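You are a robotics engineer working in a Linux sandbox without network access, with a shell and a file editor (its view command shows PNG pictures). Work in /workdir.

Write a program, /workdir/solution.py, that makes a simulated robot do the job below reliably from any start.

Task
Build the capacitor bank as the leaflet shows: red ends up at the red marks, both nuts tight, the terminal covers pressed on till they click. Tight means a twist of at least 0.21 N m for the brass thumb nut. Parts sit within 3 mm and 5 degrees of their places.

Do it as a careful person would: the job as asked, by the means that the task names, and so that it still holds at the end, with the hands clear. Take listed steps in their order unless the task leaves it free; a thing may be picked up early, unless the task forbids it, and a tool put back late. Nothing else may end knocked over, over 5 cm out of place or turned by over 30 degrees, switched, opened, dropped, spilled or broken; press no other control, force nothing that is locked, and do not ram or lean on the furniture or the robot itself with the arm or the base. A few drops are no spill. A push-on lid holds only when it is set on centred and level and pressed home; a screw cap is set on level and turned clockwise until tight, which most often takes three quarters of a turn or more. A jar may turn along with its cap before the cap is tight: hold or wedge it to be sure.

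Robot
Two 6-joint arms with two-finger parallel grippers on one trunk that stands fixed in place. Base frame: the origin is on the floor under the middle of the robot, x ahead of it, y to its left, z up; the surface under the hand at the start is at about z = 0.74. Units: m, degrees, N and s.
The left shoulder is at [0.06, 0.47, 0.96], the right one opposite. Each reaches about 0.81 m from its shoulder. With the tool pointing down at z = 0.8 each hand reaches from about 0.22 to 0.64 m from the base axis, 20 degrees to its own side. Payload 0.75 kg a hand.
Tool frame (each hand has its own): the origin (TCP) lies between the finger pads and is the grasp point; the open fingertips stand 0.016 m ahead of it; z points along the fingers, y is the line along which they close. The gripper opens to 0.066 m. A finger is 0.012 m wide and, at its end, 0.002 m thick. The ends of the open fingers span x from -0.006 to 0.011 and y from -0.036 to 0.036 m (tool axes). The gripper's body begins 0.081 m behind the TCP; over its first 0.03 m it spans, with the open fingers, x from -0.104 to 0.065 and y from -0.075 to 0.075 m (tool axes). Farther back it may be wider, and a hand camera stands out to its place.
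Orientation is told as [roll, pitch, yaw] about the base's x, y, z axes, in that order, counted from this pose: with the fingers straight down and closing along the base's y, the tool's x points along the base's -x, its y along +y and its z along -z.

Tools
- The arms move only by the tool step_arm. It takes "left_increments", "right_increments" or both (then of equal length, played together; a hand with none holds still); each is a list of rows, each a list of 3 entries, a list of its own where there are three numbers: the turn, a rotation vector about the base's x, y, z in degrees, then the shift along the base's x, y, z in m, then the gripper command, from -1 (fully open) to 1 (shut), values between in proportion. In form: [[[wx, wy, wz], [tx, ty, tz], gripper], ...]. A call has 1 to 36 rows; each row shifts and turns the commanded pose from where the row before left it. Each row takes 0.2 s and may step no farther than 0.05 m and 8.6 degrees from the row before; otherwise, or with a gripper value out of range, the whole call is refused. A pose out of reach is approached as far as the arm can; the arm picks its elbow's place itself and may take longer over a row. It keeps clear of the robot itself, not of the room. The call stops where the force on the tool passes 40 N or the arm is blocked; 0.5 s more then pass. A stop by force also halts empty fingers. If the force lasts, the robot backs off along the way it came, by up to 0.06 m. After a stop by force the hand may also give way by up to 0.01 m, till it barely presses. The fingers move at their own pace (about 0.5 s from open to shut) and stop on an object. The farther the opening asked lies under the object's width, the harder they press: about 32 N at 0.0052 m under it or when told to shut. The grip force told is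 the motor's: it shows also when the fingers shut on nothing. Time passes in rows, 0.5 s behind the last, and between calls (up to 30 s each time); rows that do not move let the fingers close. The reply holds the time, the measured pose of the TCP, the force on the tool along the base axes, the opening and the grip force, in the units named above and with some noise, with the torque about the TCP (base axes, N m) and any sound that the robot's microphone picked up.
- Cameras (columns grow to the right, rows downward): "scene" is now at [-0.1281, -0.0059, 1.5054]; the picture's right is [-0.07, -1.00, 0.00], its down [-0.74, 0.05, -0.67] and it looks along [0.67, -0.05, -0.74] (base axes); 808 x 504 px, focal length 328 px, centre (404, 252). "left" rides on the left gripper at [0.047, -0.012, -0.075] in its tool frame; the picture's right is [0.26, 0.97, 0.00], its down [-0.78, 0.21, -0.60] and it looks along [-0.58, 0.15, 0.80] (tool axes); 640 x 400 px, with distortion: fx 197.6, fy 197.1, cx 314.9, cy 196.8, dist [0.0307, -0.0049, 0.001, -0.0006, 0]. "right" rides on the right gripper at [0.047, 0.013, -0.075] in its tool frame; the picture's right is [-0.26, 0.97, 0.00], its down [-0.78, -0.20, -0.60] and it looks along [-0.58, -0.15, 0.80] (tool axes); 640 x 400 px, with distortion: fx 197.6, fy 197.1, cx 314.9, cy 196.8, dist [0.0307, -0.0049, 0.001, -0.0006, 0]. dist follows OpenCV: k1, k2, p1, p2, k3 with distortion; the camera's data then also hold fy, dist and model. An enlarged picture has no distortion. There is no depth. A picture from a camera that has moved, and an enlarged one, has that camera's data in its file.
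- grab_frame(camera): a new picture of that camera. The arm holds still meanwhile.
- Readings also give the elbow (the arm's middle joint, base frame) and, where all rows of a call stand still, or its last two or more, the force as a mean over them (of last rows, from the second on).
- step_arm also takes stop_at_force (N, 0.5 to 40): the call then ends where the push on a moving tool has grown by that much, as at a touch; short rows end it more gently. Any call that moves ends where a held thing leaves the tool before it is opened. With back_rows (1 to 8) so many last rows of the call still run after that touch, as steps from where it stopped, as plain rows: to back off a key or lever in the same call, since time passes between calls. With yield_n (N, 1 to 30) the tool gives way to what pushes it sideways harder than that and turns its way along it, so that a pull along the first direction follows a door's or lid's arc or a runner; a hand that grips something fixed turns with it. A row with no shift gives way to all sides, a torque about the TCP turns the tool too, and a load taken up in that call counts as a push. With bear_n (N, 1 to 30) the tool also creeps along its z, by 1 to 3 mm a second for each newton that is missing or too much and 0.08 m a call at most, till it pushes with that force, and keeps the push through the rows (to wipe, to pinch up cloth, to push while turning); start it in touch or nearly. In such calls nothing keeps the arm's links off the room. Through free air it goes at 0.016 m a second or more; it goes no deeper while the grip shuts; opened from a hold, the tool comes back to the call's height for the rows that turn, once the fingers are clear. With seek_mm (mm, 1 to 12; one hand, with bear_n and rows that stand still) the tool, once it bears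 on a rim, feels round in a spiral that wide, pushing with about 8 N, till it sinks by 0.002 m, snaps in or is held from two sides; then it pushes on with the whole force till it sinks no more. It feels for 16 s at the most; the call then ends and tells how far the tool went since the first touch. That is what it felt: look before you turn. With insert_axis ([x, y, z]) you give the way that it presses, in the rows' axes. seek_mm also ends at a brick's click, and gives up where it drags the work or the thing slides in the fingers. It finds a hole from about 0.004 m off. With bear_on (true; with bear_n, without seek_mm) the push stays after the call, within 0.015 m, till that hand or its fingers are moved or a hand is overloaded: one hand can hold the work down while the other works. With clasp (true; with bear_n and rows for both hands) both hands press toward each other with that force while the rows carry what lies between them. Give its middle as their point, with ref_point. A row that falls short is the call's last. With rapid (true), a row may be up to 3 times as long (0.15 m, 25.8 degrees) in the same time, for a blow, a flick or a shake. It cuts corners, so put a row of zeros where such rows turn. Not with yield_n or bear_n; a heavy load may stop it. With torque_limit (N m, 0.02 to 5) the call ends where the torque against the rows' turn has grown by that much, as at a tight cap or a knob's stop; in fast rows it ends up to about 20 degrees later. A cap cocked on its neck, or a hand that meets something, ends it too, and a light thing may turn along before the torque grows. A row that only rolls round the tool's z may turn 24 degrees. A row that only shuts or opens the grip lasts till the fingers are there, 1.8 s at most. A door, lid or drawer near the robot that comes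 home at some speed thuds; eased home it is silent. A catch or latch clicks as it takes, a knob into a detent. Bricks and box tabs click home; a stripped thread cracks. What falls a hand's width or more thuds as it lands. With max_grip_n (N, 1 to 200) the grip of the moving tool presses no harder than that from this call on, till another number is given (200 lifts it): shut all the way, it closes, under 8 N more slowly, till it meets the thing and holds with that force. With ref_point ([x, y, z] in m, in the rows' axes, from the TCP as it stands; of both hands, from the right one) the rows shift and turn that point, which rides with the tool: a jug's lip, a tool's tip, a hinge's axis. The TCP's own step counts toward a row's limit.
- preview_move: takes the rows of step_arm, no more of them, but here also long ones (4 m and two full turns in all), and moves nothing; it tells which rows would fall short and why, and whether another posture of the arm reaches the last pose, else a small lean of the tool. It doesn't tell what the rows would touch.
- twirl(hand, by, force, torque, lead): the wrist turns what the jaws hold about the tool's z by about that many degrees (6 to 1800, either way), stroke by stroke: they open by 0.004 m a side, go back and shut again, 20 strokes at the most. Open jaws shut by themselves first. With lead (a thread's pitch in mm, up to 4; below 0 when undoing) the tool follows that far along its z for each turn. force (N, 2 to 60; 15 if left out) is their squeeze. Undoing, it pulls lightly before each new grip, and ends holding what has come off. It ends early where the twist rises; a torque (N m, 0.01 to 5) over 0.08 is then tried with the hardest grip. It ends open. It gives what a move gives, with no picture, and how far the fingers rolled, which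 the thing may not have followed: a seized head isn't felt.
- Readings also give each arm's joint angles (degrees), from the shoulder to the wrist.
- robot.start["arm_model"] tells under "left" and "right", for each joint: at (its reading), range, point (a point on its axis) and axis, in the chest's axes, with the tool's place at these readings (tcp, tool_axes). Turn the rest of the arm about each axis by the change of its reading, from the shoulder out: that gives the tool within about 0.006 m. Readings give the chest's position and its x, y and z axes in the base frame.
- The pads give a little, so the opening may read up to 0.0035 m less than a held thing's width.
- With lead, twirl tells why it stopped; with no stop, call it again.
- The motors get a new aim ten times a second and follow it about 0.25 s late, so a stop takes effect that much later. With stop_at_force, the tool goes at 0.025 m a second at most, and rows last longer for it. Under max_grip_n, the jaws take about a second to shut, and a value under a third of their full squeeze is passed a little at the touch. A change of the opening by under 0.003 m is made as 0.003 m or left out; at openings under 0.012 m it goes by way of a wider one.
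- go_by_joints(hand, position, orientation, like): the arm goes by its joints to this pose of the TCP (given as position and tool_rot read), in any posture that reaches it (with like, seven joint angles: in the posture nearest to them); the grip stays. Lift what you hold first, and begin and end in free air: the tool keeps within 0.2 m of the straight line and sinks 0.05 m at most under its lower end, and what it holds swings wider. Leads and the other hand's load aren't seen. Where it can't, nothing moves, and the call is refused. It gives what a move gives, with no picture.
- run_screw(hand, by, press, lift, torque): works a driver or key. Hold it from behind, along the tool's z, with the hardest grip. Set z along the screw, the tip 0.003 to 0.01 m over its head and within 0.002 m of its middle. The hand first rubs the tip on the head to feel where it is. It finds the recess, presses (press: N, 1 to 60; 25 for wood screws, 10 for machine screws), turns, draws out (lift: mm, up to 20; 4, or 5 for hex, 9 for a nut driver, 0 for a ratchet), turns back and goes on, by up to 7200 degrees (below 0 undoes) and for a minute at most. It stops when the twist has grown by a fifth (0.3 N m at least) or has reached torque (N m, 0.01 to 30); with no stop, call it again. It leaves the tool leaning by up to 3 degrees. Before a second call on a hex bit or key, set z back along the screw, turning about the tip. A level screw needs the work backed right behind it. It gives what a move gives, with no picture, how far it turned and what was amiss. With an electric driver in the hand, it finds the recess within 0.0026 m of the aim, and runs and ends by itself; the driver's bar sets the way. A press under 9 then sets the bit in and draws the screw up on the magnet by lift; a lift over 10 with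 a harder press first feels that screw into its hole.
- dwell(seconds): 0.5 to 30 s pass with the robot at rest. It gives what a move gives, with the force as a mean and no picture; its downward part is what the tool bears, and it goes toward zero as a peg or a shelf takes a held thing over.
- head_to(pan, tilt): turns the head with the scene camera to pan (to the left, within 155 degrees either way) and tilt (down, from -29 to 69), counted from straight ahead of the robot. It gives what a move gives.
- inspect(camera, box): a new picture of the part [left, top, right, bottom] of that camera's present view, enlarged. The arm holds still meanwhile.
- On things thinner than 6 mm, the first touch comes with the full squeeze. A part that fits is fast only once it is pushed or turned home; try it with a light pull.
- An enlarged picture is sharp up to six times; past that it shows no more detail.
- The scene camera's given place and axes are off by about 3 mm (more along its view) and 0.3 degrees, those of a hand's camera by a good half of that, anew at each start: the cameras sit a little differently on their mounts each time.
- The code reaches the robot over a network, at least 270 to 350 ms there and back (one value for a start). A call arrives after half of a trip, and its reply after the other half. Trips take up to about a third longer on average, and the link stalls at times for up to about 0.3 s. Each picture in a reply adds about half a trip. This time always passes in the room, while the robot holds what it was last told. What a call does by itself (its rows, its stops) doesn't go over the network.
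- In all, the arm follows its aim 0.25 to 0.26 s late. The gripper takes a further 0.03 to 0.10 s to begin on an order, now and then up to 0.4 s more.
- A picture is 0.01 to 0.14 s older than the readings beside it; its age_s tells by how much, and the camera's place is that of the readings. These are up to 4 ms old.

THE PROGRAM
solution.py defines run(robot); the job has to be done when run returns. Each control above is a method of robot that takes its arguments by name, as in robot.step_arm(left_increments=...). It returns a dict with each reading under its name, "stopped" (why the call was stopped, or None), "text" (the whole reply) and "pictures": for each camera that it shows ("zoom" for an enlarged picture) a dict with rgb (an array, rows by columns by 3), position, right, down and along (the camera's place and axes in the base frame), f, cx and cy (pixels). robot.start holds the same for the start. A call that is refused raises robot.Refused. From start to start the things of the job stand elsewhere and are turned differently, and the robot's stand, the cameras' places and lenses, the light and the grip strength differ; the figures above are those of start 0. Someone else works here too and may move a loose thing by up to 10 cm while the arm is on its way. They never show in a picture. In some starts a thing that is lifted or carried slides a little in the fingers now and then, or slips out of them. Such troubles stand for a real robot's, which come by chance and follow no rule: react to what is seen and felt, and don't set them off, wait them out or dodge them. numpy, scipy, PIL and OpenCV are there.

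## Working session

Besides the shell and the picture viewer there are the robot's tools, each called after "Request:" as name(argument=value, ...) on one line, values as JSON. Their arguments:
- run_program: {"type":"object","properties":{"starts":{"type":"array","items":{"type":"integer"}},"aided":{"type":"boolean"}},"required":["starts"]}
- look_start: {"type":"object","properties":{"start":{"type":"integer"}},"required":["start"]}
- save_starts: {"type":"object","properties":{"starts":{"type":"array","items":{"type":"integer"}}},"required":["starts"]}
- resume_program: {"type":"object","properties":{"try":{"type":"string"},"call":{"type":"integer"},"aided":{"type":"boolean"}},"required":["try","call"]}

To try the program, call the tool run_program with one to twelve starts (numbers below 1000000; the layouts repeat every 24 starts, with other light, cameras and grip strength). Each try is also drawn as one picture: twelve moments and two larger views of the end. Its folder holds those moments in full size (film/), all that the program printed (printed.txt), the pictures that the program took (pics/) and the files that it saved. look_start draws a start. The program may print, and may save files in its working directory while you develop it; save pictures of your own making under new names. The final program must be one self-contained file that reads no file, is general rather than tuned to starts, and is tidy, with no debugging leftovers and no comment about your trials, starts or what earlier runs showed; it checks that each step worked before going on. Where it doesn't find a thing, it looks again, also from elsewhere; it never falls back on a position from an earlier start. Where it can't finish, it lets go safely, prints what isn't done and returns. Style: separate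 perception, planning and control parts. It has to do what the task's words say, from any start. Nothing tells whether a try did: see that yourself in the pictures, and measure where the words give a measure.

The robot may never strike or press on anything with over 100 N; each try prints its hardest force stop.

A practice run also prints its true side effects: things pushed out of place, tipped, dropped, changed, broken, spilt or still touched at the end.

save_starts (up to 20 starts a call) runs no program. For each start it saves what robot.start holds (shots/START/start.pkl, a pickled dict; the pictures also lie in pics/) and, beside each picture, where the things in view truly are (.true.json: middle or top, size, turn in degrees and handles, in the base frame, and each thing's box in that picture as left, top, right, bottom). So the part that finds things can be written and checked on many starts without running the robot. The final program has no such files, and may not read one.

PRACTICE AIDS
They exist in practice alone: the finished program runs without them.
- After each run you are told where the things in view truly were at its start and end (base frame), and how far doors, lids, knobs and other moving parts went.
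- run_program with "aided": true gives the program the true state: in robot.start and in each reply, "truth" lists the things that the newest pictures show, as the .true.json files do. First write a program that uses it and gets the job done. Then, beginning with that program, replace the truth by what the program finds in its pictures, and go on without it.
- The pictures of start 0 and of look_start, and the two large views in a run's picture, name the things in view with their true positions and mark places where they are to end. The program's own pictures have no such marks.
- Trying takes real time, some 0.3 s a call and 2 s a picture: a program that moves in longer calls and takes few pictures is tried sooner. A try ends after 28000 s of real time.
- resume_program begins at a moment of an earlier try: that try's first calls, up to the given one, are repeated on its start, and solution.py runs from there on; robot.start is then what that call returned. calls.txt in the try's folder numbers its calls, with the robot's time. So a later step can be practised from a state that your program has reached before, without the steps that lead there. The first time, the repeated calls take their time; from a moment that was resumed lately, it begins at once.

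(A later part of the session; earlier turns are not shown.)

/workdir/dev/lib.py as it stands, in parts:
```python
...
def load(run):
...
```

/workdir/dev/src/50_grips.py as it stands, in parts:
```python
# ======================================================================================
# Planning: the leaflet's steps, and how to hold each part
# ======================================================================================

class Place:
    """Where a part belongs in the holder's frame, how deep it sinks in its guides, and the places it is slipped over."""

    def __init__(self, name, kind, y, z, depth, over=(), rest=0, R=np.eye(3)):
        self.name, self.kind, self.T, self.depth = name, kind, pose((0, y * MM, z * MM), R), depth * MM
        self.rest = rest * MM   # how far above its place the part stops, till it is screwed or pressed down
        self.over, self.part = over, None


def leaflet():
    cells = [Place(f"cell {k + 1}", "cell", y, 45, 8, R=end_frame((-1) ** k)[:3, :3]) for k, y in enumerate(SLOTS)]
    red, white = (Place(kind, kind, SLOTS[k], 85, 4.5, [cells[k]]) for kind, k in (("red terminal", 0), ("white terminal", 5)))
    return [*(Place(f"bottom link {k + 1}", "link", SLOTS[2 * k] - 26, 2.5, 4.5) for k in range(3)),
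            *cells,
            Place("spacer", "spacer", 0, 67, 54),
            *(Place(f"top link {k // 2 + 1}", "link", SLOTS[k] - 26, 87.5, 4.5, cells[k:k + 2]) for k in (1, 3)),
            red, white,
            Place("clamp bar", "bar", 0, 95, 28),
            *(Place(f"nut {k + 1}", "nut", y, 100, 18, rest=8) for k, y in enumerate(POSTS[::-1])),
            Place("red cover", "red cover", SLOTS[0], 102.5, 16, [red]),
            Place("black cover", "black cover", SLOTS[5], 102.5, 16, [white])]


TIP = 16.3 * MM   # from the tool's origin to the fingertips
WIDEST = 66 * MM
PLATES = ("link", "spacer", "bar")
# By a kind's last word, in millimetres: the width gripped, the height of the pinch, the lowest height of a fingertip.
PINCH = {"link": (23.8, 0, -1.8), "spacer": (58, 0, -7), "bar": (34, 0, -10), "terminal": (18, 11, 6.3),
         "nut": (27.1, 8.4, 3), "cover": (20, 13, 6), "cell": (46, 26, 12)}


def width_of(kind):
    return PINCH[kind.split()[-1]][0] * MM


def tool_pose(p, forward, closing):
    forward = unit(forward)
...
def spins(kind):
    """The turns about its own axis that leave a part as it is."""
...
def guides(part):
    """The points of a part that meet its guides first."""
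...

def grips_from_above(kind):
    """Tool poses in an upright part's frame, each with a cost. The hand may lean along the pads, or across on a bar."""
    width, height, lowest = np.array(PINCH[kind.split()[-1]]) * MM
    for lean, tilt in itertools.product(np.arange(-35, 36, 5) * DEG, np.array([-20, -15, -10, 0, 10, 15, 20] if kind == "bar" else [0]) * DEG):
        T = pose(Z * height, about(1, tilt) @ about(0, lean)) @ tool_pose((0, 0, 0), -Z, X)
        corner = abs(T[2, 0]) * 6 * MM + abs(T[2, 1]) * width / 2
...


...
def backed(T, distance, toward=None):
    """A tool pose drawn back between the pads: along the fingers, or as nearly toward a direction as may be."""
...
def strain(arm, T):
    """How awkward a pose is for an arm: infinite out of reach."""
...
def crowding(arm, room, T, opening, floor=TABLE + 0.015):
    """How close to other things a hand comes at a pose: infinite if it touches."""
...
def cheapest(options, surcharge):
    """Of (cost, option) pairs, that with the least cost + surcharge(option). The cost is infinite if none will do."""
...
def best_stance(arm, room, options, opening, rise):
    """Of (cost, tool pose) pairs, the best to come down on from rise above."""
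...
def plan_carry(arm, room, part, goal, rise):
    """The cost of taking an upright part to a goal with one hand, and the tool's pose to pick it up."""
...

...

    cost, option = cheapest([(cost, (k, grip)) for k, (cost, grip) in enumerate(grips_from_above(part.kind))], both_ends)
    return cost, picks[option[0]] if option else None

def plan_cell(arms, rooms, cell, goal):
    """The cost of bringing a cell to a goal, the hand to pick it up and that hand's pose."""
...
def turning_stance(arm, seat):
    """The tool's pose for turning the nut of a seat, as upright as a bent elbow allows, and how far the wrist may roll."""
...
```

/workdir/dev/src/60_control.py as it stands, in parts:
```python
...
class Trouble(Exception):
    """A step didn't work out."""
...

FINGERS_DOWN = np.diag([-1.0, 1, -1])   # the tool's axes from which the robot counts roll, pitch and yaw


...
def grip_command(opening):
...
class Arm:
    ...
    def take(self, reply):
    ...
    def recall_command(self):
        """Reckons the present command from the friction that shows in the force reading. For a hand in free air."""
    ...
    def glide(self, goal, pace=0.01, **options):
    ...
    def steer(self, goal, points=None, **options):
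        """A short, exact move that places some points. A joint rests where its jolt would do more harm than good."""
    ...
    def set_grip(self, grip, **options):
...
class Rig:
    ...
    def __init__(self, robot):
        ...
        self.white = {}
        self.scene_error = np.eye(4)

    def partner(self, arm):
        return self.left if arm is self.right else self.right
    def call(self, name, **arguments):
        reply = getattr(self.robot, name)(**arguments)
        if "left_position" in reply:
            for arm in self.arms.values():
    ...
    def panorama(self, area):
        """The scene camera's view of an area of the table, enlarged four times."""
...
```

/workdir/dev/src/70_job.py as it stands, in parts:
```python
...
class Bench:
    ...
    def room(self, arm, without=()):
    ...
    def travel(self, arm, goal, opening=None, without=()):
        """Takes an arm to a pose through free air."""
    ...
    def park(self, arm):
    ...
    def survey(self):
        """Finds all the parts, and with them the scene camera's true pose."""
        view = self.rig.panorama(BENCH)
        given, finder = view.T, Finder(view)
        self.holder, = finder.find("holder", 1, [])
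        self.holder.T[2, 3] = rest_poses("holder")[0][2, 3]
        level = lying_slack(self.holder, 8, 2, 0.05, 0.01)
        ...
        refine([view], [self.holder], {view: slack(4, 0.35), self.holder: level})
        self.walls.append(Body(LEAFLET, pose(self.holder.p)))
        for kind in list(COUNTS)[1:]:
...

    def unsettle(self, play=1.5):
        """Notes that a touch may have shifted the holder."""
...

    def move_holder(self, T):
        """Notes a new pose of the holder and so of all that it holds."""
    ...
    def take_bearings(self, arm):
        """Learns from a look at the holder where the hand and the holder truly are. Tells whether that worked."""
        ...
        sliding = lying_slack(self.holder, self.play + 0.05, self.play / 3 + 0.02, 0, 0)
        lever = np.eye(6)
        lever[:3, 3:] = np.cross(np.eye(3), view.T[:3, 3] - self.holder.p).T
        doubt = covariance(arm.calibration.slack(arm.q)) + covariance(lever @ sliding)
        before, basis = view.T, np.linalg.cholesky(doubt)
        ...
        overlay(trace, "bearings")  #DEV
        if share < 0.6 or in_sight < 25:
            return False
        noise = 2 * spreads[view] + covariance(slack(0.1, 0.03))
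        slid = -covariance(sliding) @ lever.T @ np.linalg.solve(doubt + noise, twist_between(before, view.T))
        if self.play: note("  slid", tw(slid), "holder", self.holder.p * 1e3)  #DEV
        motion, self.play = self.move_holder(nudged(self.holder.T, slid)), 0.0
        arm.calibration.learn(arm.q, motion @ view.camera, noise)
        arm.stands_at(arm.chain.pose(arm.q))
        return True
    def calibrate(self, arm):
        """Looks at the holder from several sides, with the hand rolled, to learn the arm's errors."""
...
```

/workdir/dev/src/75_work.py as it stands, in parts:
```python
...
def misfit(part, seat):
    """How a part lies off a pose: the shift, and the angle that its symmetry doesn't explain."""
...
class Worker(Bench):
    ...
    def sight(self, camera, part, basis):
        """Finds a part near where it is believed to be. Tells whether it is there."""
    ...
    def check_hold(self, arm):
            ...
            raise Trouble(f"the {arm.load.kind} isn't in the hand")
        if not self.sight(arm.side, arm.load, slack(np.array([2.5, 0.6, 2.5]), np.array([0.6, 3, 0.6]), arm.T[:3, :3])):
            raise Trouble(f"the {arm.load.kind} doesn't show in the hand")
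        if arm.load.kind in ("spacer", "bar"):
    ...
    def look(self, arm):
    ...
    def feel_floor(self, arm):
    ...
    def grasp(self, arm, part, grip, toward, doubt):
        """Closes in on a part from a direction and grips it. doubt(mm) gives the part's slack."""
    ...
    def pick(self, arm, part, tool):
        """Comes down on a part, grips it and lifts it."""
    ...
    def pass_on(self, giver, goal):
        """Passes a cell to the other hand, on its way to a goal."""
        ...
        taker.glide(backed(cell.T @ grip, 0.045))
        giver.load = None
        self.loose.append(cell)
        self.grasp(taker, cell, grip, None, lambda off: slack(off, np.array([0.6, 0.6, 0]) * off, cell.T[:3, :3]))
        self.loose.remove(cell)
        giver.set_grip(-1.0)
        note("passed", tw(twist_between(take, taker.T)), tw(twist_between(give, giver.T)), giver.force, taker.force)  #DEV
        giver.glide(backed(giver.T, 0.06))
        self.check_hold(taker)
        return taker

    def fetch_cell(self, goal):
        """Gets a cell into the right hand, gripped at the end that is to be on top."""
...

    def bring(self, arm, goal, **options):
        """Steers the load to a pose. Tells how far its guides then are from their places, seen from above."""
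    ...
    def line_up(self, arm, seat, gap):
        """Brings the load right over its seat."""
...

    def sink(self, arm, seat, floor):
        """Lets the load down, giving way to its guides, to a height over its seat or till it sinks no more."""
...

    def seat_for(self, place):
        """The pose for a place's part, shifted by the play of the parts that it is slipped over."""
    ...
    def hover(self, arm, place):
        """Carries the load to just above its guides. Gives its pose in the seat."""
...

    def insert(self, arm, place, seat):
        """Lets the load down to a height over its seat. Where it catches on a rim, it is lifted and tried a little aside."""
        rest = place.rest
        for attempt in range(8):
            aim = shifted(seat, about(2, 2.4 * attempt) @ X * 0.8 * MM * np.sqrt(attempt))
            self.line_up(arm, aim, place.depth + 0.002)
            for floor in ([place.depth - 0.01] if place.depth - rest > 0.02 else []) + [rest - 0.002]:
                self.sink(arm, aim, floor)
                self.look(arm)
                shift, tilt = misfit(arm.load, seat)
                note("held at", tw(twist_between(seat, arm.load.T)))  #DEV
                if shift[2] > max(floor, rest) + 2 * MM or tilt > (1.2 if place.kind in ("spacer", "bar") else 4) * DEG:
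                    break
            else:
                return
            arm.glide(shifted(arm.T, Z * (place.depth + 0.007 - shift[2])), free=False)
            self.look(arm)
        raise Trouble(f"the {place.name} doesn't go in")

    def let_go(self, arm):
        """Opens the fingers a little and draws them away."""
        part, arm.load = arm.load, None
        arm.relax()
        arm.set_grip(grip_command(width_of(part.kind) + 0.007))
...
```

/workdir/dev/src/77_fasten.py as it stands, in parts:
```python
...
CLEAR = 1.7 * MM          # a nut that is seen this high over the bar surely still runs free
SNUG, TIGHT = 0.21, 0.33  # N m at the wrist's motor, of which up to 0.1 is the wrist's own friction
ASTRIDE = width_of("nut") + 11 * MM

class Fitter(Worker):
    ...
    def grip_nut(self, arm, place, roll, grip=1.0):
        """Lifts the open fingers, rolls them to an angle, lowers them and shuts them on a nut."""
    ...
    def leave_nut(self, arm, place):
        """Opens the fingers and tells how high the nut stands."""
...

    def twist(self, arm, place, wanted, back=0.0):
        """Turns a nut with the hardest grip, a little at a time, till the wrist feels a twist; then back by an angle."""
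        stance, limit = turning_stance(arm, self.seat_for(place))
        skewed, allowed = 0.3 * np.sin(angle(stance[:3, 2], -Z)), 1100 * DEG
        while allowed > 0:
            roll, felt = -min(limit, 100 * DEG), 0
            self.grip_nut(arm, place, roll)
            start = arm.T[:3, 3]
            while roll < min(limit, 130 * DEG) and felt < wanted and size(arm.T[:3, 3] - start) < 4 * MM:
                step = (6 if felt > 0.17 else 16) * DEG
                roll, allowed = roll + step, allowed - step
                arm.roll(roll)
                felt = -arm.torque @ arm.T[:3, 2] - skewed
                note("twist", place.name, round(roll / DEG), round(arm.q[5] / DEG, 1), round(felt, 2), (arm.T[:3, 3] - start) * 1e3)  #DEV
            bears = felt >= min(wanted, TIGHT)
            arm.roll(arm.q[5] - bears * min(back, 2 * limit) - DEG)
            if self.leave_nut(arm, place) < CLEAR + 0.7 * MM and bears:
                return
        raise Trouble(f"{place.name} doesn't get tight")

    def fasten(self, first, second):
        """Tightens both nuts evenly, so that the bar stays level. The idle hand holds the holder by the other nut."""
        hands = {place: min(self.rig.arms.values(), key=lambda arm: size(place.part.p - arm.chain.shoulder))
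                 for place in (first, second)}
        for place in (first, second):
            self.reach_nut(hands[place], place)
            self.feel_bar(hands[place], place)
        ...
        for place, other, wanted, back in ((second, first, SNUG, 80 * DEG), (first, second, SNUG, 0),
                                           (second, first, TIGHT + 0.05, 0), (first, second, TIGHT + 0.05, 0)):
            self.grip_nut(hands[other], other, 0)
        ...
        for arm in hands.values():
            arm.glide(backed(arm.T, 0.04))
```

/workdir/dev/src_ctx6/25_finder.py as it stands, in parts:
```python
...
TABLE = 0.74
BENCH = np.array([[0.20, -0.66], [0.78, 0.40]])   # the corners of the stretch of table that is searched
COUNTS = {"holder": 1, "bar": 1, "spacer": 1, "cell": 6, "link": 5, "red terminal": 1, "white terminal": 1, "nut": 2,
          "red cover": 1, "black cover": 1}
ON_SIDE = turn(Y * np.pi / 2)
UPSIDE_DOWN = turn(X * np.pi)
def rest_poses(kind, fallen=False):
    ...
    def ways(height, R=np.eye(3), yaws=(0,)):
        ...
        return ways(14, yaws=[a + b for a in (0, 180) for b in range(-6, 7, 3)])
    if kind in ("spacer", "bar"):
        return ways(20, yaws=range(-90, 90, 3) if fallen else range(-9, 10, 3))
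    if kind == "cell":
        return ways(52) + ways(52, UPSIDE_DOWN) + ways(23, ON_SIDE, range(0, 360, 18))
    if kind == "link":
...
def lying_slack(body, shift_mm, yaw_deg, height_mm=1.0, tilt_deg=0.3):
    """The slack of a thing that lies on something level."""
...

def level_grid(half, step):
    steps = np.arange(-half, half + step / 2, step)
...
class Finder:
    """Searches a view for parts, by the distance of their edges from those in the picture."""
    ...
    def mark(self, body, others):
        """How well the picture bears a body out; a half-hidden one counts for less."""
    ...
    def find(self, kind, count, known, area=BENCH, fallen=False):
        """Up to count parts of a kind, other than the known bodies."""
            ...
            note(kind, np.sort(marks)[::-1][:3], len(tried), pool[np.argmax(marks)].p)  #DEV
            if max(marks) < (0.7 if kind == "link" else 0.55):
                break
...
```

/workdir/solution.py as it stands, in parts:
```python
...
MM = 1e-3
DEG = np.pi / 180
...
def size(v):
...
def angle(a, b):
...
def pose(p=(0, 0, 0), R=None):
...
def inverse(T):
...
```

```bash
cd /workdir/dev; rm -rf src_ctx7; cp -r src src_ctx7; python3 - <<'P'
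def sub(f,a,b,new):
    s=open(f).read(); i=s.index(a); j=s.index(b,i) if b else len(s)
    open(f,'w').write(s[:i]+new+s[j:])
def rep(f,a,b):
    s=open(f).read(); assert s.count(a)==1,(f,a,s.count(a)); open(f,'w').write(s.replace(a,b))

# ---- rig: sounds
rep('src/60_control.py','        self.scene_error = np.eye(4)\n','        self.scene_error = np.eye(4)\n        self.heard = ""\n')
rep('src/60_control.py','        if "left_position" in reply:','        self.heard += reply.get("heard", "")\n        if "left_position" in reply:')

# ---- finder
sub('src/25_finder.py','    if kind in ("spacer", "bar"):\n        return ways(20','    if kind == "cell":','''    if kind in ("spacer", "bar"):
        heights = (20, -SHAPES[kind].bounds[0][2] / MM)
        return [T for h in heights for T in ways(h, yaws=range(-90, 90, 3))] if fallen else ways(20, yaws=range(-9, 10, 3))
''')
rep('src/25_finder.py','''        return ways(52) + ways(52, UPSIDE_DOWN) + ways(23, ON_SIDE, range(0, 360, 18))''',
'''        return ways(37, ON_SIDE, range(0, 360, 18)) if fallen else ways(52) + ways(52, UPSIDE_DOWN) + ways(23, ON_SIDE, range(0, 360, 18))''')

# ---- planning
rep('src/50_grips.py','def grips_from_above(kind):','def grips_from_above(kind, underside=-1.0):')
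rep('src/50_grips.py','''    width, height, lowest = np.array(PINCH[kind.split()[-1]]) * MM
''','''    width, height, lowest = np.array(PINCH[kind.split()[-1]]) * MM
    lowest = max(lowest, underside + 0.7 * MM)
''')
rep('src/50_grips.py','''    cost, option = cheapest([(cost, (k, grip)) for k, (cost, grip) in enumerate(grips_from_above(part.kind))], both_ends)
''','''    grips = grips_from_above(part.kind, TABLE - part.p[2])
    cost, option = cheapest([(cost, (k, grip)) for k, (cost, grip) in enumerate(grips)], both_ends)
''')
s=open('src/50_grips.py').read()
s+='''

def plan_laying(arm, room, area):
    """The tool's pose to lay its load on a free stretch of table: upright if it can stand so, else on its side."""
    part, options = arm.load, []

    def poise(pitch):
        rise = np.arccos((about(1, pitch) @ FINGERS_DOWN @ arm.hold[:3, 2])[2])
        rests = [np.pi / 2] if part.kind == "cell" else [0, np.pi] if part.kind in PLATES else [0, np.pi / 2]
        return min((abs(rise - rest) / (5 * DEG)) ** 2 + 40 * (rest == np.pi / 2) for rest in rests)

    for pitch in sorted(np.arange(-52, 53, 4) * DEG, key=poise)[:4]:
        for x, y, yaw in itertools.product(*(np.arange(a, b, 0.05) for a, b in area.T), np.arange(0, 360, 30) * DEG):
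            T = pose((x, y, 0), about(2, yaw) @ about(1, pitch) @ FINGERS_DOWN)
            T[2, 3] = TABLE - carry(T @ arm.hold, part.shape.probes)[:, 2].min()
            options.append((poise(pitch) + (pitch / (40 * DEG)) ** 2, T))

    def tightness(T):
        gap = room.clearance([Body(part.shape, T @ arm.hold)], 0)
        return crowding(arm, room, T, width_of(part.kind) + 0.008) + (0.05 - gap) / 0.005 if gap > 0.015 else np.inf

    return cheapest([(cost + strain(arm, T), T) for cost, T in options], tightness)[1]


def next_aim(landings, doubt=0.9 * MM, catch=1.0 * MM):
    """Where to aim beside a guide's believed place, given the offsets at which a part has caught on its rim."""
    spots = level_grid(3 * MM, 0.25 * MM)

    def slips_in(offset):
        return 0.9 * np.exp(-0.5 * (np.linalg.norm(spots - offset, axis=1) / catch) ** 3)

    belief = 1 / (1 + (np.linalg.norm(spots, axis=1) / doubt) ** 2 / 4) ** 3
    for landing in landings:
        belief *= 1 - slips_in(landing)
    return max(spots, key=lambda spot: belief @ slips_in(spot))
'''
open('src/50_grips.py','w').write(s)
a='FINGERS_DOWN = np.diag([-1.0, 1, -1])   # the tool\'s axes from which the robot counts roll, pitch and yaw\n'
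rep('src/60_control.py',a+'\n\n','')
rep('src/50_grips.py','WIDEST = 66 * MM\n','WIDEST = 66 * MM\n'+a)

# ---- bench
sub('src/70_job.py','    def unsettle','    def move_holder','''    def survey_again(self):
        """Finds the holder anew, and all loose parts that have been moved or lost."""
        view = self.rig.panorama(BENCH)
        finder, given = Finder(view), view.T
        for reach in (4, 15, 45):
            sliding = self.lever(view) @ lying_slack(self.holder, reach, reach / 5, 0, 0)
            trace, _ = locate(view, [self.holder] + self.seated, view, sliding, self.loose)
            motion, view.T = given @ inverse(view.T), given
            self.move_holder(motion @ self.holder.T)
            share, _ = Trace(view, [self.holder] + self.seated, self.loose).support()
            note("resurvey", reach, round(share, 2), tw(twist_between(inverse(motion) @ self.holder.T, self.holder.T)))  #DEV
            if share > 0.55:
                break
            self.move_holder(inverse(motion) @ self.holder.T)
        self.unsettle(3)
        for part in list(self.loose):
            locate(view, [part], part, lying_slack(part, 2, 2, 0.2, 0.2), self.bodies)
            note("  still", part.kind, round(finder.mark(part, self.bodies), 2), part.p)  #DEV
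            if finder.mark(part, self.bodies) < least_mark(part.kind):
                self.loose.remove(part)
        for fallen, kind in itertools.product((False, True), COUNTS):
            if self.missing(kind):
                self.loose += finder.find(kind, self.missing(kind), self.bodies + self.walls, fallen=fallen)
        overlay(Trace(view, self.bodies), "survey")  #DEV

    def missing(self, kind):
        held = [arm.load for arm in self.rig.arms.values() if arm.load]
        return COUNTS[kind] - sum(body.kind == kind for body in self.bodies + held)

    def lever(self, view):
        """The map from a twist of the holder to that of a view which rides on it."""
        lever = np.eye(6)
        lever[:3, 3:] = np.cross(np.eye(3), view.T[:3, 3] - self.holder.p).T
        return lever

    def unsettle(self, play=1.5):
        """Notes that a touch may have shifted the holder."""
        self.play = max(self.play, play)

''')
rep('src/70_job.py','''        lever = np.eye(6)
        lever[:3, 3:] = np.cross(np.eye(3), view.T[:3, 3] - self.holder.p).T
        doubt =''','''        lever = self.lever(view)
        doubt =''')
rep('src/70_job.py','''        if share < 0.6 or in_sight < 25:
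            return False
''','''        if share < 0.6 or in_sight < 25:
            note("  NO BEARINGS")  #DEV
            for part in self.seated:
                part.T = part.seat
            if share < 0.3 and in_sight > 60:
                raise Trouble("the holder isn't where it was")
            return False
''')
rep('src/25_finder.py','if max(marks) < (0.7 if kind == "link" else 0.55):','if max(marks) < least_mark(kind):')
rep('src/25_finder.py','def level_grid','''def least_mark(kind):
    """The share of its edges that must show for a part to count as found."""
    return 0.7 if kind == "link" else 0.55


def level_grid''')

# ---- worker
f='src/75_work.py'
rep(f,'''        if not self.sight(arm.side, arm.load, slack(np.array([2.5, 0.6, 2.5]), np.array([0.6, 3, 0.6]), arm.T[:3, :3])):
''','''        slides = (slack(np.array([mm, 0.6, mm]), np.array([0.6, deg, 0.6]), arm.T[:3, :3]) for mm, deg in ((2.5, 3), (5, 9)))
        if not any(self.sight(arm.side, arm.load, slide) for slide in slides):
''')
sub(f,'        giver.load = None\n','        giver.set_grip(-1.0)','''        giver.load = None
        try:
            self.grasp(taker, cell, grip, None, lambda off: slack(off, np.array([0.6, 0.6, 0]) * off, cell.T[:3, :3]))
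        except Trouble:
            giver.load = cell
            taker.set_grip(-1.0)
            taker.glide(backed(taker.T, 0.06), free=False)
            raise
''')
sub(f,'    def fetch_cell','    def bring','''    def take(self, place):
        """Picks up the handiest loose part for a place. Gives the arm that holds it."""
        arms, goal = (self.rig.left, self.rig.right), self.holder.T @ place.T

        def plan(part):
            if part.kind == "cell":
                return *plan_cell(arms, [self.room(arm, [part]) for arm in arms], part, goal), part
            cost, tool = plan_carry(arms[1], self.room(arms[1], [part]), part, goal, place.depth + 0.02)
            return cost, arms[1], tool, part

        if place.kind == "cell":
            self.park(self.rig.right)
        plans = [plan(part) for part in self.loose if part.kind == place.kind]
        if not plans:
            raise Trouble(f"no {place.kind} is in sight")
        cost, arm, tool, part = min(plans, key=lambda option: option[0])
        note("take", cost, arm.side, part.p)  #DEV
        if tool is None:
            raise Trouble(f"no {place.kind} can be gripped")
        self.pick(arm, part, tool)
        return arm

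    def fetch(self, place):
        """Gets the part for a place into the right hand, gripped at the end that is to be on top."""
        goal = self.holder.T @ place.T
        arm = next((arm for arm in self.rig.arms.values() if arm.load), None) or self.take(place)
        if place.kind == "cell":
            while arm is self.rig.left or arm.hold[2, 2] * goal[2, 2] > -0.7:
                arm = self.pass_on(arm, goal)
            self.park(self.rig.left)

    def lay_down(self, arm):
        """Lays the load on a free stretch of table."""
        part, goal = arm.load, plan_laying(arm, self.room(arm), BENCH + [[0.06, 0.1], [-0.12, -0.05]])
        if goal is None:
            raise Trouble(f"there is no room to lay down the {part.kind}")
        self.travel(arm, shifted(goal, Z * 0.04))
        self.take_bearings(arm)
        self.sink(arm, goal @ arm.hold, -0.002)
        self.let_go(arm)
        self.loose.append(part)

''')
sub(f,'    def sink','    def seat_for','''    def sink(self, arm, seat, floor, rim=np.inf):
        """Lets the load down to a height over its seat, or till it sinks no more. Below a rim it gives way to its guides.

        Tells how far beside the seat it first met something.
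        """
        press, aside, landing = 0.003, np.zeros(3), None
        while press < 0.007:
            height = arm.load.p[2] - seat[2, 3]
            if height < floor:
                break
            miss = self.bring(arm, shifted(seat, aside + Z * max(height - press, -0.003)), free=False).mean(0) * (1, 1, 0)
            sunk = height - (arm.load.p[2] - seat[2, 3])
            note("  sink", round(press * 1e3, 1), (aside[:2] * 1e3).round(1), tw(twist_between(seat, arm.load.T)))  #DEV
            if landing is None and height - sunk < rim + 3 * MM:
                landing = miss + aside
            if sunk > 0.6 * MM:
                press = 0.003
            elif height - sunk < 1.2 * MM or (height - sunk > rim and press > 0.004):
                break
            else:
                press, aside = press + 0.0012, aside + 0.7 * miss * (height - sunk < rim)
        return np.zeros(3) if landing is None else landing

''')
sub(f,'    def insert','    def let_go','''    def insert(self, arm, place, seat):
        """Lets the load down to where it comes to rest. Where it catches on a rim, it is lifted and tried a little aside."""
        landings = []
        for _ in range(10):
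            seat, aside = pose(self.seat_for(place)[:3, 3], seat[:3, :3]), next_aim(landings)
            note("aim", aside * 1e3)  #DEV
            self.line_up(arm, shifted(seat, aside), place.depth + 0.002)
            for floor in ([place.depth - 0.01] if place.depth - place.rest > 0.02 else []) + [place.rest - 0.002]:
                landing = aside + self.sink(arm, shifted(seat, aside), floor, place.depth - 0.002)
                self.unsettle(0.7)
                self.look(arm)
                shift, tilt = misfit(arm.load, seat)
                note("held at", tw(twist_between(seat, arm.load.T)), "landing", landing * 1e3)  #DEV
                if shift[2] > max(floor, place.rest) + 2 * MM or tilt > (1.2 if place.kind in ("spacer", "bar") else 4) * DEG:
                    break
            else:
                return
            landings.append(landing)
            arm.glide(shifted(arm.T, Z * (place.depth + 0.007 - shift[2])), free=False)
            self.look(arm)
        raise Trouble(f"the {place.name} doesn't go in")

''')
sub(f,'    def put','','''    def sits(self, arm, place, part, seat):
        """Tells whether a part that was let go sits in its place."""
        if not any(self.sight(camera, part, slack(1.5, 1.5)) for camera in (arm.side, "scene")):
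            raise Trouble(f"the {place.name} doesn't show in its place")
        shift, tilt = misfit(part, pose(self.seat_for(place)[:3, 3], seat[:3, :3]))
        note("seated at", shift * 1e3, round(tilt / DEG, 1))  #DEV
        return size(shift[:2]) < 2.6 * MM and shift[2] < place.rest + 2.2 * MM and tilt < (1.2 if place.kind in ("spacer", "bar") else 4) * DEG

    def put(self, arm, place, make_fast=None):
        """Puts the load in its place. If it then doesn't sit right, it is taken again."""
        part = arm.load
        for _ in range(3):
            seat = self.hover(arm, place)
            self.rig.heard = ""
            self.insert(arm, place, seat)
            if make_fast:
                make_fast(arm)
            self.let_go(arm)
            part.seat = pose(self.seat_for(place)[:3, 3] + Z * place.rest, seat[:3, :3])
            self.seated.append(part)
            try:
                self.take_bearings(arm)
                if self.sits(arm, place, part, seat):
                    place.part = part
                    return
            finally:
                if place.part is None:
                    self.seated.remove(part)
            self.grasp(arm, part, inverse(arm.hold), Z, lambda off: slack(off / 2, off / 2))
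            arm.glide(shifted(arm.T, Z * (place.depth + 0.01)), free=False)
        raise Trouble(f"the {place.name} doesn't sit right")
''')

# ---- fitter
f='src/77_fasten.py'
sub(f,'SNUG, TIGHT','ASTRIDE =','''SNUG, TIGHT, FIRM = 0.2, 0.34, 0.42   # N m at the wrist's motor, of which up to 0.1 is the wrist's own friction
''')
sub(f,'    def twist','    def fasten','''    def twist(self, arm, place, wanted, back=0.0):
        """Turns a nut with the hardest grip, a little at a time, till the wrist feels a twist; then back by an angle.

        Where the fingers slip first, they grip anew; after a few such slips a lesser twist will do, if it is tight.
        """
        stance, limit = turning_stance(arm, self.seat_for(place))
        skewed, allowed, peaks = 0.3 * np.sin(angle(stance[:3, 2], -Z)), 1300 * DEG, []
        while allowed > 0:
            roll, felt, peak = -min(limit, 100 * DEG), [0, 0], 0
            self.grip_nut(arm, place, roll)
            start = arm.T[:3, 3]
            while roll < min(limit, 130 * DEG) and peak < wanted and size(arm.T[:3, 3] - start) < 3.5 * MM:
                step = (16 if max(felt) < 0.15 and len(peaks) + (wanted > SNUG) < 1 else 8) * DEG
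                roll, allowed = roll + step, allowed - step
                arm.roll(roll)
                felt = [felt[1], -arm.torque @ arm.T[:3, 2] - skewed]
                peak = max(peak, np.mean(felt))
                note("twist", place.name, round(roll / DEG), round(arm.q[5] / DEG, 1), round(felt[1], 2), (arm.T[:3, 3] - start) * 1e3)  #DEV
            arm.roll(arm.q[5] - (peak >= wanted) * min(back, 2 * limit) - DEG)
            if self.leave_nut(arm, place) < CLEAR + MM and peak >= SNUG:
                peaks.append(peak)
                if peak >= wanted or (len(peaks) >= 3 and max(peaks) >= TIGHT):
                    return
        raise Trouble(f"{place.name} doesn't get tight")

''')
rep(f,'(second, first, TIGHT + 0.05, 0), (first, second, TIGHT + 0.05, 0)','(second, first, FIRM, 0), (first, second, FIRM, 0)')
rep(f,'''            arm.glide(backed(arm.T, 0.04))''','''            arm.glide(backed(arm.T, 0.04))
        self.park(self.rig.left)

    def press_home(self, arm, point, pushes):
        """Pushes down harder and harder till something clicks."""
        for newtons in pushes:
            if "snap" not in self.rig.heard:
                arm.press(point, newtons)
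                note("press", newtons, arm.force, arm.T[:3, 3] * 1e3)  #DEV
        self.unsettle()

    def click_on(self, arm, place):
        """Presses a cover on: first as it is held, then, if it wants more, with the shut fingertips on its top."""
        if arm.load:
            self.put(arm, place, lambda arm: self.press_home(arm, arm.load.p, (6, 10, 14, 18)))
        for _ in range(3):
            if "snap" in self.rig.heard:
                return
            top = place.part.seat @ pose(Z * place.part.shape.bounds[1][2])
            grips = [(cost, top @ spin @ pose(R=grip[:3, :3]) @ pose(-Z * TIP))
                     for cost, grip in grips_from_above(place.kind) for spin in spins(place.kind)]
            _, tool = best_stance(arm, self.room(arm, [place.part]), grips, 0, 0.03)
            if tool is None:
                break
            self.travel(arm, shifted(tool, Z * 0.025), 0)
            self.take_bearings(arm)
            for gap in (0.01, 0.004, 0.002):
                arm.steer(shifted(tool, Z * gap))
            self.press_home(arm, top[:3, 3], (3, 8, 14, 20, 25, 30))
            arm.glide(shifted(tool, Z * 0.03), free=False)
        if "snap" not in self.rig.heard:
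            raise Trouble(f"the {place.name} doesn't click")''')
open('src/80_main.py','w').write('''# ======================================================================================
# Control: the job, step by step
# ======================================================================================

class Builder(Fitter):
    """Works through the leaflet, and picks up the thread again after a trouble."""

    def __init__(self, robot):
        super().__init__(robot)
        self.places = leaflet()

    def steps(self):
        """The job's steps, each with its name."""
        steps = [("finding the parts", self.prepare)]
        steps += [(place.name, functools.partial(self.fill, place)) for place in self.places]
        nuts = [place for place in self.places if place.kind == "nut"]
        steps.insert(-2, ("tightening the nuts", functools.partial(self.fasten, *nuts)))
        return steps + [("clearing the hands", self.clear_away)]

    def clear_away(self):
        for arm in (self.rig.right, self.rig.left):
            self.park(arm)

    def prepare(self):
        self.clear_away()
        self.survey()
        self.calibrate(self.rig.left)
        self.park(self.rig.left)
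        self.calibrate(self.rig.right)
        self.feel_floor(self.rig.right)

    def fill(self, place):
        if place.part is None:
            self.fetch(place)
        if place.kind.endswith("cover"):
            self.click_on(self.rig.right, place)
        else:
            self.put(self.rig.right, place)

    def back_off(self, arm):
        """Lets go of all but its load, and lifts a hand clear of the work."""
        if arm.load and abs(arm.opening - width_of(arm.load.kind)) > 5 * MM:
            arm.load = None
        if not arm.load:
            arm.set_grip(grip_command(arm.opening + 0.008))
        lowest = guides(arm.load)[:, 2].min() if arm.load else arm.T[2, 3]
        rise = np.clip(TABLE + 0.15 - lowest, 0, 0.08)
        if rise > 0.005:
            arm.glide(shifted(arm.T, Z * rise) if arm.load else backed(arm.T, rise, Z), free=False)
        arm.recall_command()

    def recover(self, afresh):
        """Draws both hands back and looks over the table. Afresh, it first lays down what it holds."""
        for arm in self.rig.arms.values():
            self.back_off(arm)
        for arm in self.rig.arms.values():
            if afresh and arm.load and arm.load.kind != "cell":
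                self.lay_down(arm)
        self.clear_away()
        if self.holder:
            self.survey_again()

    def persist(self, step):
        """Does a step, if need be several times."""
        for attempt in range(6):
            try:
                if attempt:
                    self.recover(attempt == 3)
                return step()
            except (Trouble, self.rig.robot.Refused) as trouble:
                note("TROUBLE", trouble)  #DEV
                checkpoint(self, "trouble")  #DEV
                last = trouble
        raise Trouble(str(last))

    def give_up(self):
        """Lays down what the hands hold and takes them away, as far as that can be done."""
        for action, arm in itertools.product((self.back_off, self.lay_down, self.park), self.rig.arms.values()):
            if arm.load or action != self.lay_down:
                try:
                    action(arm)
                except (Trouble, self.rig.robot.Refused) as trouble:
                    print(f"While stopping: {trouble}.")

    def build(self, first=0):
        steps = self.steps()
        for number, (name, step) in enumerate(steps):
            if number < first: continue  #DEV
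            self.number = number; checkpoint(self, name)  #DEV
            try:
                self.persist(step)
            except Trouble as trouble:
                self.give_up()
                print(f"Stopped, as {trouble}. Not done: {', '.join(name for name, _ in steps[number:])}.")
                return
        print("The capacitor bank is built.")


def run(robot):
    Builder(robot).build()
''')
rep('src/70_job.py','''        view = self.rig.panorama(BENCH)
        given, finder = view.T, Finder(view)
        self.holder, = finder.find("holder", 1, [])
''','''        for pan, tilt in ((0, 52), (-6, 48), (6, 56)):
            self.rig.call("head_to", pan=pan, tilt=tilt)
            view = self.rig.panorama(BENCH)
            given, finder = view.T, Finder(view)
            self.holder = next(iter(finder.find("holder", 1, [])), None)
            if self.holder:
                break
        else:
            raise Trouble("the holder isn't in sight")
        self.loose = []
''')
rep('src/70_job.py','self.walls.append(Body(LEAFLET, pose(self.holder.p)))','self.walls[1:] = [Body(LEAFLET, pose(self.holder.p))]')
rep('src/70_job.py','''        """Finds all the parts, and with them the scene camera's true pose."""
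''','''        """Finds all the parts, and with them the scene camera's true pose."""
        self.rig.scene_error = np.eye(4)
''')
P
cat > full.py <<'P'
def job(robot):
    B=Builder(robot); B.build(); note('===== END',f't={ROBOT.t:.0f} real={time.time()-ROBOT.t0:.0f}')
P
./build.sh full.py; python3 -c "
import sys; sys.path.insert(0,'/workdir'); import os; os.chdir('/tmp')
import solution as s, numpy as np
L=[]
for k in range(9):
    a=s.next_aim(L); print(a*1e3,end=' '); L.append(a)
"; df -h /workdir | tail -1; du -sh /workdir/runs; free -g | head -2
```

```text
[0. 0. 0.] [0. 0. 0.] [-0.5 -1.   0. ] [0.75 1.   0.  ] [-1.25  0.75  0.  ] [ 1.5  -0.75  0.  ] [-1.75 -1.    0.  ] [-0.25  2.    0.  ] [ 0.5 -2.   0. ] /dev/vda        252G  3.5G   78G   5% /
2.0G	/workdir/runs
               total        used        free      shared  buff/cache   available
Mem:               3           0           3           0           0           3
```

Request:
run_program(starts=[2,3,4,5,7,11])

```text
start 2: the program ran to its end; ended at 1399 s after 819 calls; force stops 14, the hardest at 40 N; side effects: bank clamp is still touched; picture: runs/034_start2/film.png
truly, at the start (base frame, m): capacitor cell middle [0.319, 0.196, 0.763], turned 101.0 degrees; capacitor cell middle [0.498, 0.245, 0.792], turned 72.0 degrees; capacitor cell middle [0.326, 0.064, 0.763], turned 26.0 degrees; capacitor cell middle [0.419, 0.171, 0.792], turned 100.0 degrees; capacitor cell middle [0.666, 0.183, 0.763], turned 106.0 degrees; capacitor cell middle [0.574, 0.242, 0.792], turned 128.0 degrees; link bar middle [0.375, -0.031, 0.756], turned -2.0 degrees; link bar middle [0.372, -0.083, 0.756], turned -5.0 degrees; link bar middle [0.369, -0.135, 0.756], turned -3.0 degrees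; link bar middle [0.366, -0.187, 0.756], turned -1.0 degrees; link bar middle [0.364, -0.239, 0.756], turned -4.0 degrees; cell spacer middle [0.566, -0.11, 0.759], turned -88.0 degrees; clamp bar middle [0.642, -0.107, 0.761], turned -88.0 degrees; red terminal middle [0.549, -0.413, 0.756], turned 109.0 degrees; white terminal middle [0.617, -0.49, 0.756], turned 70.0 degrees; red terminal cover middle [0.387, -0.357, 0.751], turned -169.0 degrees
truly, at the end (base frame, m): capacitor cell middle [0.472, -0.156, 0.799], turned 150.0 degrees; capacitor cell middle [0.471, -0.104, 0.799], turned 19.0 degrees; capacitor cell middle [0.472, -0.052, 0.799], turned 150.0 degrees; capacitor cell middle [0.472, 0.0, 0.799], turned 34.0 degrees; capacitor cell middle [0.472, -0.26, 0.799], turned 149.0 degrees; capacitor cell middle [0.471, -0.209, 0.799], turned -169.0 degrees; link bar middle [0.472, -0.182, 0.841], turned 90.0 degrees; link bar middle [0.471, -0.234, 0.756], turned 91.0 degrees; link bar middle [0.471, -0.026, 0.756], turned 90.0 degrees; link bar middle [0.471, -0.13, 0.756], turned 90.0 degrees; link bar middle [0.472, -0.079, 0.841], turned 90.0 degrees; cell spacer middle [0.471, -0.13, 0.821], turned -90.0 degrees; clamp bar middle [0.247, -0.599, 1.081], turned 179.0 degrees; red terminal middle [0.473, 0.001, 0.855], turned 102.0 degrees; white terminal middle [0.471, -0.26, 0.855], turned 110.0 degrees; red terminal cover middle [0.387, -0.357, 0.751], turned -169.0 degrees
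While stopping: the right arm was stopped: stopped in row 4 (right hand): the force on the tool passed its limit at 40 N (the readings are from after the stop); the commanded pose is now the measured one.
Stopped, as the right arm was stopped: stopped in row 4 (right hand): the force on the tool passed its limit at 40 N (the readings are from after the stop); the commanded pose is now the measured one. Not done: clamp bar, nut 1, nut 2, tightening the nuts, red cover, black cover, clearing the hands.

start 3: the program ran to its end; ended at 2035 s after 1224 calls; force stops 0; side effects: none; picture: runs/034_start3/film.png
truly, at the start (base frame, m): capacitor cell middle [0.282, 0.174, 0.763], turned 133.0 degrees; capacitor cell middle [0.468, 0.235, 0.792], turned 75.0 degrees; capacitor cell middle [0.361, 0.066, 0.763], turned 7.0 degrees; capacitor cell middle [0.393, 0.157, 0.792], turned 103.0 degrees; capacitor cell middle [0.664, 0.196, 0.763], turned 174.0 degrees; capacitor cell middle [0.544, 0.236, 0.792], turned 131.0 degrees; link bar middle [0.328, -0.022, 0.756], turned 9.0 degrees; link bar middle [0.335, -0.073, 0.756], turned 6.0 degrees; link bar middle [0.342, -0.125, 0.756], turned 8.0 degrees; link bar middle [0.348, -0.176, 0.756], turned 10.0 degrees; link bar middle [0.355, -0.228, 0.756], turned 7.0 degrees; cell spacer middle [0.565, -0.148, 0.759], turned -90.0 degrees; clamp bar middle [0.642, -0.148, 0.761], turned -90.0 degrees; red terminal middle [0.625, -0.425, 0.756], turned 78.0 degrees; white terminal middle [0.443, -0.466, 0.756], turned -153.0 degrees; red terminal cover middle [0.35, -0.283, 0.751], turned 166.0 degrees
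truly, at the end (base frame, m): capacitor cell middle [0.468, -0.155, 0.799], turned 27.0 degrees; capacitor cell middle [0.469, -0.207, 0.799], turned -131.0 degrees; capacitor cell middle [0.466, -0.052, 0.799], turned 150.0 degrees; capacitor cell middle [0.467, -0.103, 0.799], turned -156.0 degrees; capacitor cell middle [0.47, -0.259, 0.799], turned 150.0 degrees; capacitor cell middle [0.466, 0.0, 0.799], turned -167.0 degrees; link bar middle [0.466, -0.026, 0.756], turned 91.0 degrees; link bar middle [0.47, -0.234, 0.756], turned 91.0 degrees; cell spacer middle [0.468, -0.13, 0.821], turned -89.0 degrees; clamp bar middle [0.467, -0.131, 0.849], turned -89.0 degrees; white terminal middle [0.471, -0.26, 0.855], turned -126.0 degrees; red terminal cover middle [0.465, 0.0, 0.867], turned 109.0 degrees; brass thumb nut middle [0.465, 0.054, 0.86], turned 156.0 degrees; black terminal cover middle [0.471, -0.26, 0.867], turned -124.0 degrees; brass thumb nut middle [0.471, -0.314, 0.86], turned 144.0 degrees
The capacitor bank is built.

start 4: the program ran to its end; ended at 2053 s after 1320 calls; force stops 0; side effects: none; picture: runs/034_start4/film.png
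truly, at the start (base frame, m): capacitor cell middle [0.582, 0.287, 0.763], turned -148.0 degrees; capacitor cell middle [0.41, 0.279, 0.792], turned 73.0 degrees; capacitor cell middle [0.609, 0.186, 0.763], turned 116.0 degrees; capacitor cell middle [0.333, 0.203, 0.792], turned 101.0 degrees; capacitor cell middle [0.284, 0.084, 0.763], turned -78.0 degrees; capacitor cell middle [0.486, 0.278, 0.792], turned 129.0 degrees; link bar middle [0.319, -0.023, 0.756], turned -5.0 degrees; link bar middle [0.313, -0.075, 0.756], turned -8.0 degrees; link bar middle [0.307, -0.126, 0.756], turned -6.0 degrees; link bar middle [0.301, -0.178, 0.756], turned -4.0 degrees; link bar middle [0.295, -0.23, 0.756], turned -7.0 degrees; cell spacer middle [0.509, -0.086, 0.759], turned -91.0 degrees; clamp bar middle [0.586, -0.088, 0.761], turned -91.0 degrees; red terminal middle [0.4, -0.33, 0.756], turned -34.0 degrees; white terminal middle [0.534, -0.335, 0.756], turned 95.0 degrees; red terminal cover middle [0.356, -0.385, 0.751], turned -162.0 degrees
truly, at the end (base frame, m): capacitor cell middle [0.421, -0.1, 0.799], turned 116.0 degrees; capacitor cell middle [0.42, -0.152, 0.799], turned -134.0 degrees; capacitor cell middle [0.42, -0.203, 0.799], turned 153.0 degrees; capacitor cell middle [0.422, 0.056, 0.799], turned 42.0 degrees; capacitor cell middle [0.42, 0.004, 0.799], turned -34.0 degrees; capacitor cell middle [0.421, -0.048, 0.799], turned 3.0 degrees; cell spacer middle [0.421, -0.074, 0.821], turned -90.0 degrees; clamp bar middle [0.42, -0.075, 0.849], turned -90.0 degrees; white terminal middle [0.42, -0.204, 0.855], turned 118.0 degrees; red terminal cover middle [0.422, 0.056, 0.867], turned -48.0 degrees; brass thumb nut middle [0.421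, 0.109, 0.86], turned -94.0 degrees; black terminal cover middle [0.42, -0.204, 0.867], turned 156.0 degrees; brass thumb nut middle [0.419, -0.259, 0.86], turned 99.0 degrees
The capacitor bank is built.

start 5: the program ran to its end; ended at 2441 s after 1566 calls; force stops 0; side effects: none; picture: runs/034_start5/film.png
truly, at the start (base frame, m): capacitor cell middle [0.311, 0.008, 0.763], turned 117.0 degrees; capacitor cell middle [0.413, 0.243, 0.792], turned 71.0 degrees; capacitor cell middle [0.653, 0.149, 0.763], turned 14.0 degrees; capacitor cell middle [0.333, 0.172, 0.792], turned 99.0 degrees; capacitor cell middle [0.566, 0.133, 0.763], turned -2.0 degrees; capacitor cell middle [0.489, 0.238, 0.792], turned 127.0 degrees; link bar middle [0.313, -0.099, 0.756], turned 5.0 degrees; link bar middle [0.316, -0.151, 0.756], turned 2.0 degrees; link bar middle [0.319, -0.203, 0.756], turned 4.0 degrees; link bar middle [0.323, -0.254, 0.756], turned 6.0 degrees; link bar middle [0.326, -0.306, 0.756], turned 3.0 degrees; cell spacer middle [0.52, -0.13, 0.759], turned -90.0 degrees; clamp bar middle [0.597, -0.13, 0.761], turned -90.0 degrees; red terminal middle [0.575, -0.381, 0.756], turned -48.0 degrees; white terminal middle [0.543, -0.439, 0.756], turned -38.0 degrees; red terminal cover middle [0.411, -0.379, 0.751], turned -101.0 degrees
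truly, at the end (base frame, m): capacitor cell middle [0.421, -0.052, 0.799], turned -29.0 degrees; capacitor cell middle [0.422, 0.0, 0.799], turned 39.0 degrees; capacitor cell middle [0.42, -0.26, 0.799], turned -61.0 degrees; capacitor cell middle [0.422, -0.104, 0.799], turned -5.0 degrees; capacitor cell middle [0.421, -0.156, 0.799], turned 148.0 degrees; capacitor cell middle [0.421, -0.208, 0.799], turned -149.0 degrees; link bar middle [0.42, -0.234, 0.756], turned 90.0 degrees; cell spacer middle [0.421, -0.13, 0.821], turned -91.0 degrees; clamp bar middle [0.42, -0.131, 0.849], turned -91.0 degrees; white terminal middle [0.419, -0.261, 0.855], turned -31.0 degrees; red terminal cover middle [0.423, 0.0, 0.867], turned -122.0 degrees; brass thumb nut middle [0.423, 0.054, 0.86], turned 45.0 degrees; black terminal cover middle [0.419, -0.261, 0.867], turned 1.0 degrees; brass thumb nut middle [0.419, -0.314, 0.86], turned 94.0 degrees
The capacitor bank is built.

start 7: the program ran to its end; ended at 2062 s after 1252 calls; force stops 0; side effects: none; picture: runs/034_start7/film.png
truly, at the start (base frame, m): capacitor cell middle [0.316, 0.138, 0.763], turned -134.0 degrees; capacitor cell middle [0.507, 0.237, 0.792], turned 71.0 degrees; capacitor cell middle [0.314, 0.267, 0.763], turned -73.0 degrees; capacitor cell middle [0.427, 0.165, 0.792], turned 99.0 degrees; capacitor cell middle [0.361, 0.04, 0.763], turned -39.0 degrees; capacitor cell middle [0.582, 0.234, 0.792], turned 127.0 degrees; link bar middle [0.351, -0.029, 0.756], turned 4.0 degrees; link bar middle [0.353, -0.081, 0.756], turned 1.0 degrees; link bar middle [0.356, -0.132, 0.756], turned 3.0 degrees; link bar middle [0.358, -0.184, 0.756], turned 5.0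 degrees; link bar middle [0.36, -0.236, 0.756], turned 2.0 degrees; cell spacer middle [0.57, -0.13, 0.759], turned -90.0 degrees; clamp bar middle [0.647, -0.13, 0.761], turned -90.0 degrees; red terminal middle [0.666, -0.397, 0.756], turned -147.0 degrees; white terminal middle [0.443, -0.474, 0.756], turned 105.0 degrees; red terminal cover middle [0.359, -0.34, 0.751], turned 22.0 degrees
truly, at the end (base frame, m): capacitor cell middle [0.467, -0.153, 0.799], turned 151.0 degrees; capacitor cell middle [0.464, 0.002, 0.799], turned 72.0 degrees; capacitor cell middle [0.468, -0.257, 0.799], turned 150.0 degrees; capacitor cell middle [0.466, -0.101, 0.799], turned 14.0 degrees; capacitor cell middle [0.465, -0.049, 0.799], turned 151.0 degrees; capacitor cell middle [0.468, -0.206, 0.799], turned -168.0 degrees; link bar middle [0.468, -0.232, 0.756], turned 91.0 degrees; link bar middle [0.466, -0.128, 0.756], turned 91.0 degrees; cell spacer middle [0.467, -0.128, 0.821], turned -89.0 degrees; clamp bar middle [0.466, -0.129, 0.849], turned -89.0 degrees; white terminal middle [0.468, -0.257, 0.855], turned 135.0 degrees; red terminal cover middle [0.464, 0.002, 0.867], turned 117.0 degrees; brass thumb nut middle [0.464, 0.055, 0.86], turned 19.0 degrees; black terminal cover middle [0.468, -0.257, 0.867], turned 20.0 degrees; brass thumb nut middle [0.469, -0.313, 0.86], turned 158.0 degrees
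The capacitor bank is built.

start 11: the program ran to its end; ended at 2173 s after 1446 calls; force stops 0; side effects: none; picture: runs/034_start11/film.png
truly, at the start (base frame, m): capacitor cell middle [0.313, 0.185, 0.763], turned 115.0 degrees; capacitor cell middle [0.471, 0.178, 0.792], turned 74.0 degrees; capacitor cell middle [0.67, 0.125, 0.763], turned 52.0 degrees; capacitor cell middle [0.395, 0.102, 0.792], turned 102.0 degrees; capacitor cell middle [0.323, 0.002, 0.763], turned -22.0 degrees; capacitor cell middle [0.547, 0.178, 0.792], turned 130.0 degrees; link bar middle [0.372, -0.124, 0.756], turned -9.0 degrees; link bar middle [0.364, -0.175, 0.756], turned -12.0 degrees; link bar middle [0.355, -0.227, 0.756], turned -10.0 degrees; link bar middle [0.346, -0.278, 0.756], turned -8.0 degrees; link bar middle [0.337, -0.329, 0.756], turned -11.0 degrees; cell spacer middle [0.563, -0.172, 0.759], turned -88.0 degrees; clamp bar middle [0.64, -0.169, 0.761], turned -88.0 degrees; red terminal middle [0.629, -0.521, 0.756], turned 103.0 degrees; white terminal middle [0.454, -0.564, 0.756], turned -126.0 degrees; red terminal cover middle [0.346, -0.441, 0.751], turned 18.0 degrees
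truly, at the end (base frame, m): capacitor cell middle [0.47, -0.101, 0.799], turned 150.0 degrees; capacitor cell middle [0.47, -0.049, 0.799], turned 33.0 degrees; capacitor cell middle [0.47, -0.31, 0.799], turned 89.0 degrees; capacitor cell middle [0.47, -0.153, 0.799], turned -34.0 degrees; capacitor cell middle [0.47, -0.206, 0.799], turned 150.0 degrees; capacitor cell middle [0.47, -0.257, 0.799], turned 164.0 degrees; link bar middle [0.47, -0.284, 0.756], turned 90.0 degrees; link bar middle [0.471, -0.18, 0.756], turned 90.0 degrees; cell spacer middle [0.471, -0.18, 0.821], turned -90.0 degrees; clamp bar middle [0.469, -0.181, 0.849], turned -90.0 degrees; white terminal middle [0.47, -0.31, 0.855], turned -89.0 degrees; red terminal cover middle [0.47, -0.05, 0.867], turned -27.0 degrees; brass thumb nut middle [0.47, -0.364, 0.86], turned -32.0 degrees; black terminal cover middle [0.47, -0.31, 0.867], turned 115.0 degrees; brass thumb nut middle [0.471, 0.004, 0.86], turned -37.0 degrees
The capacitor bank is built.
```

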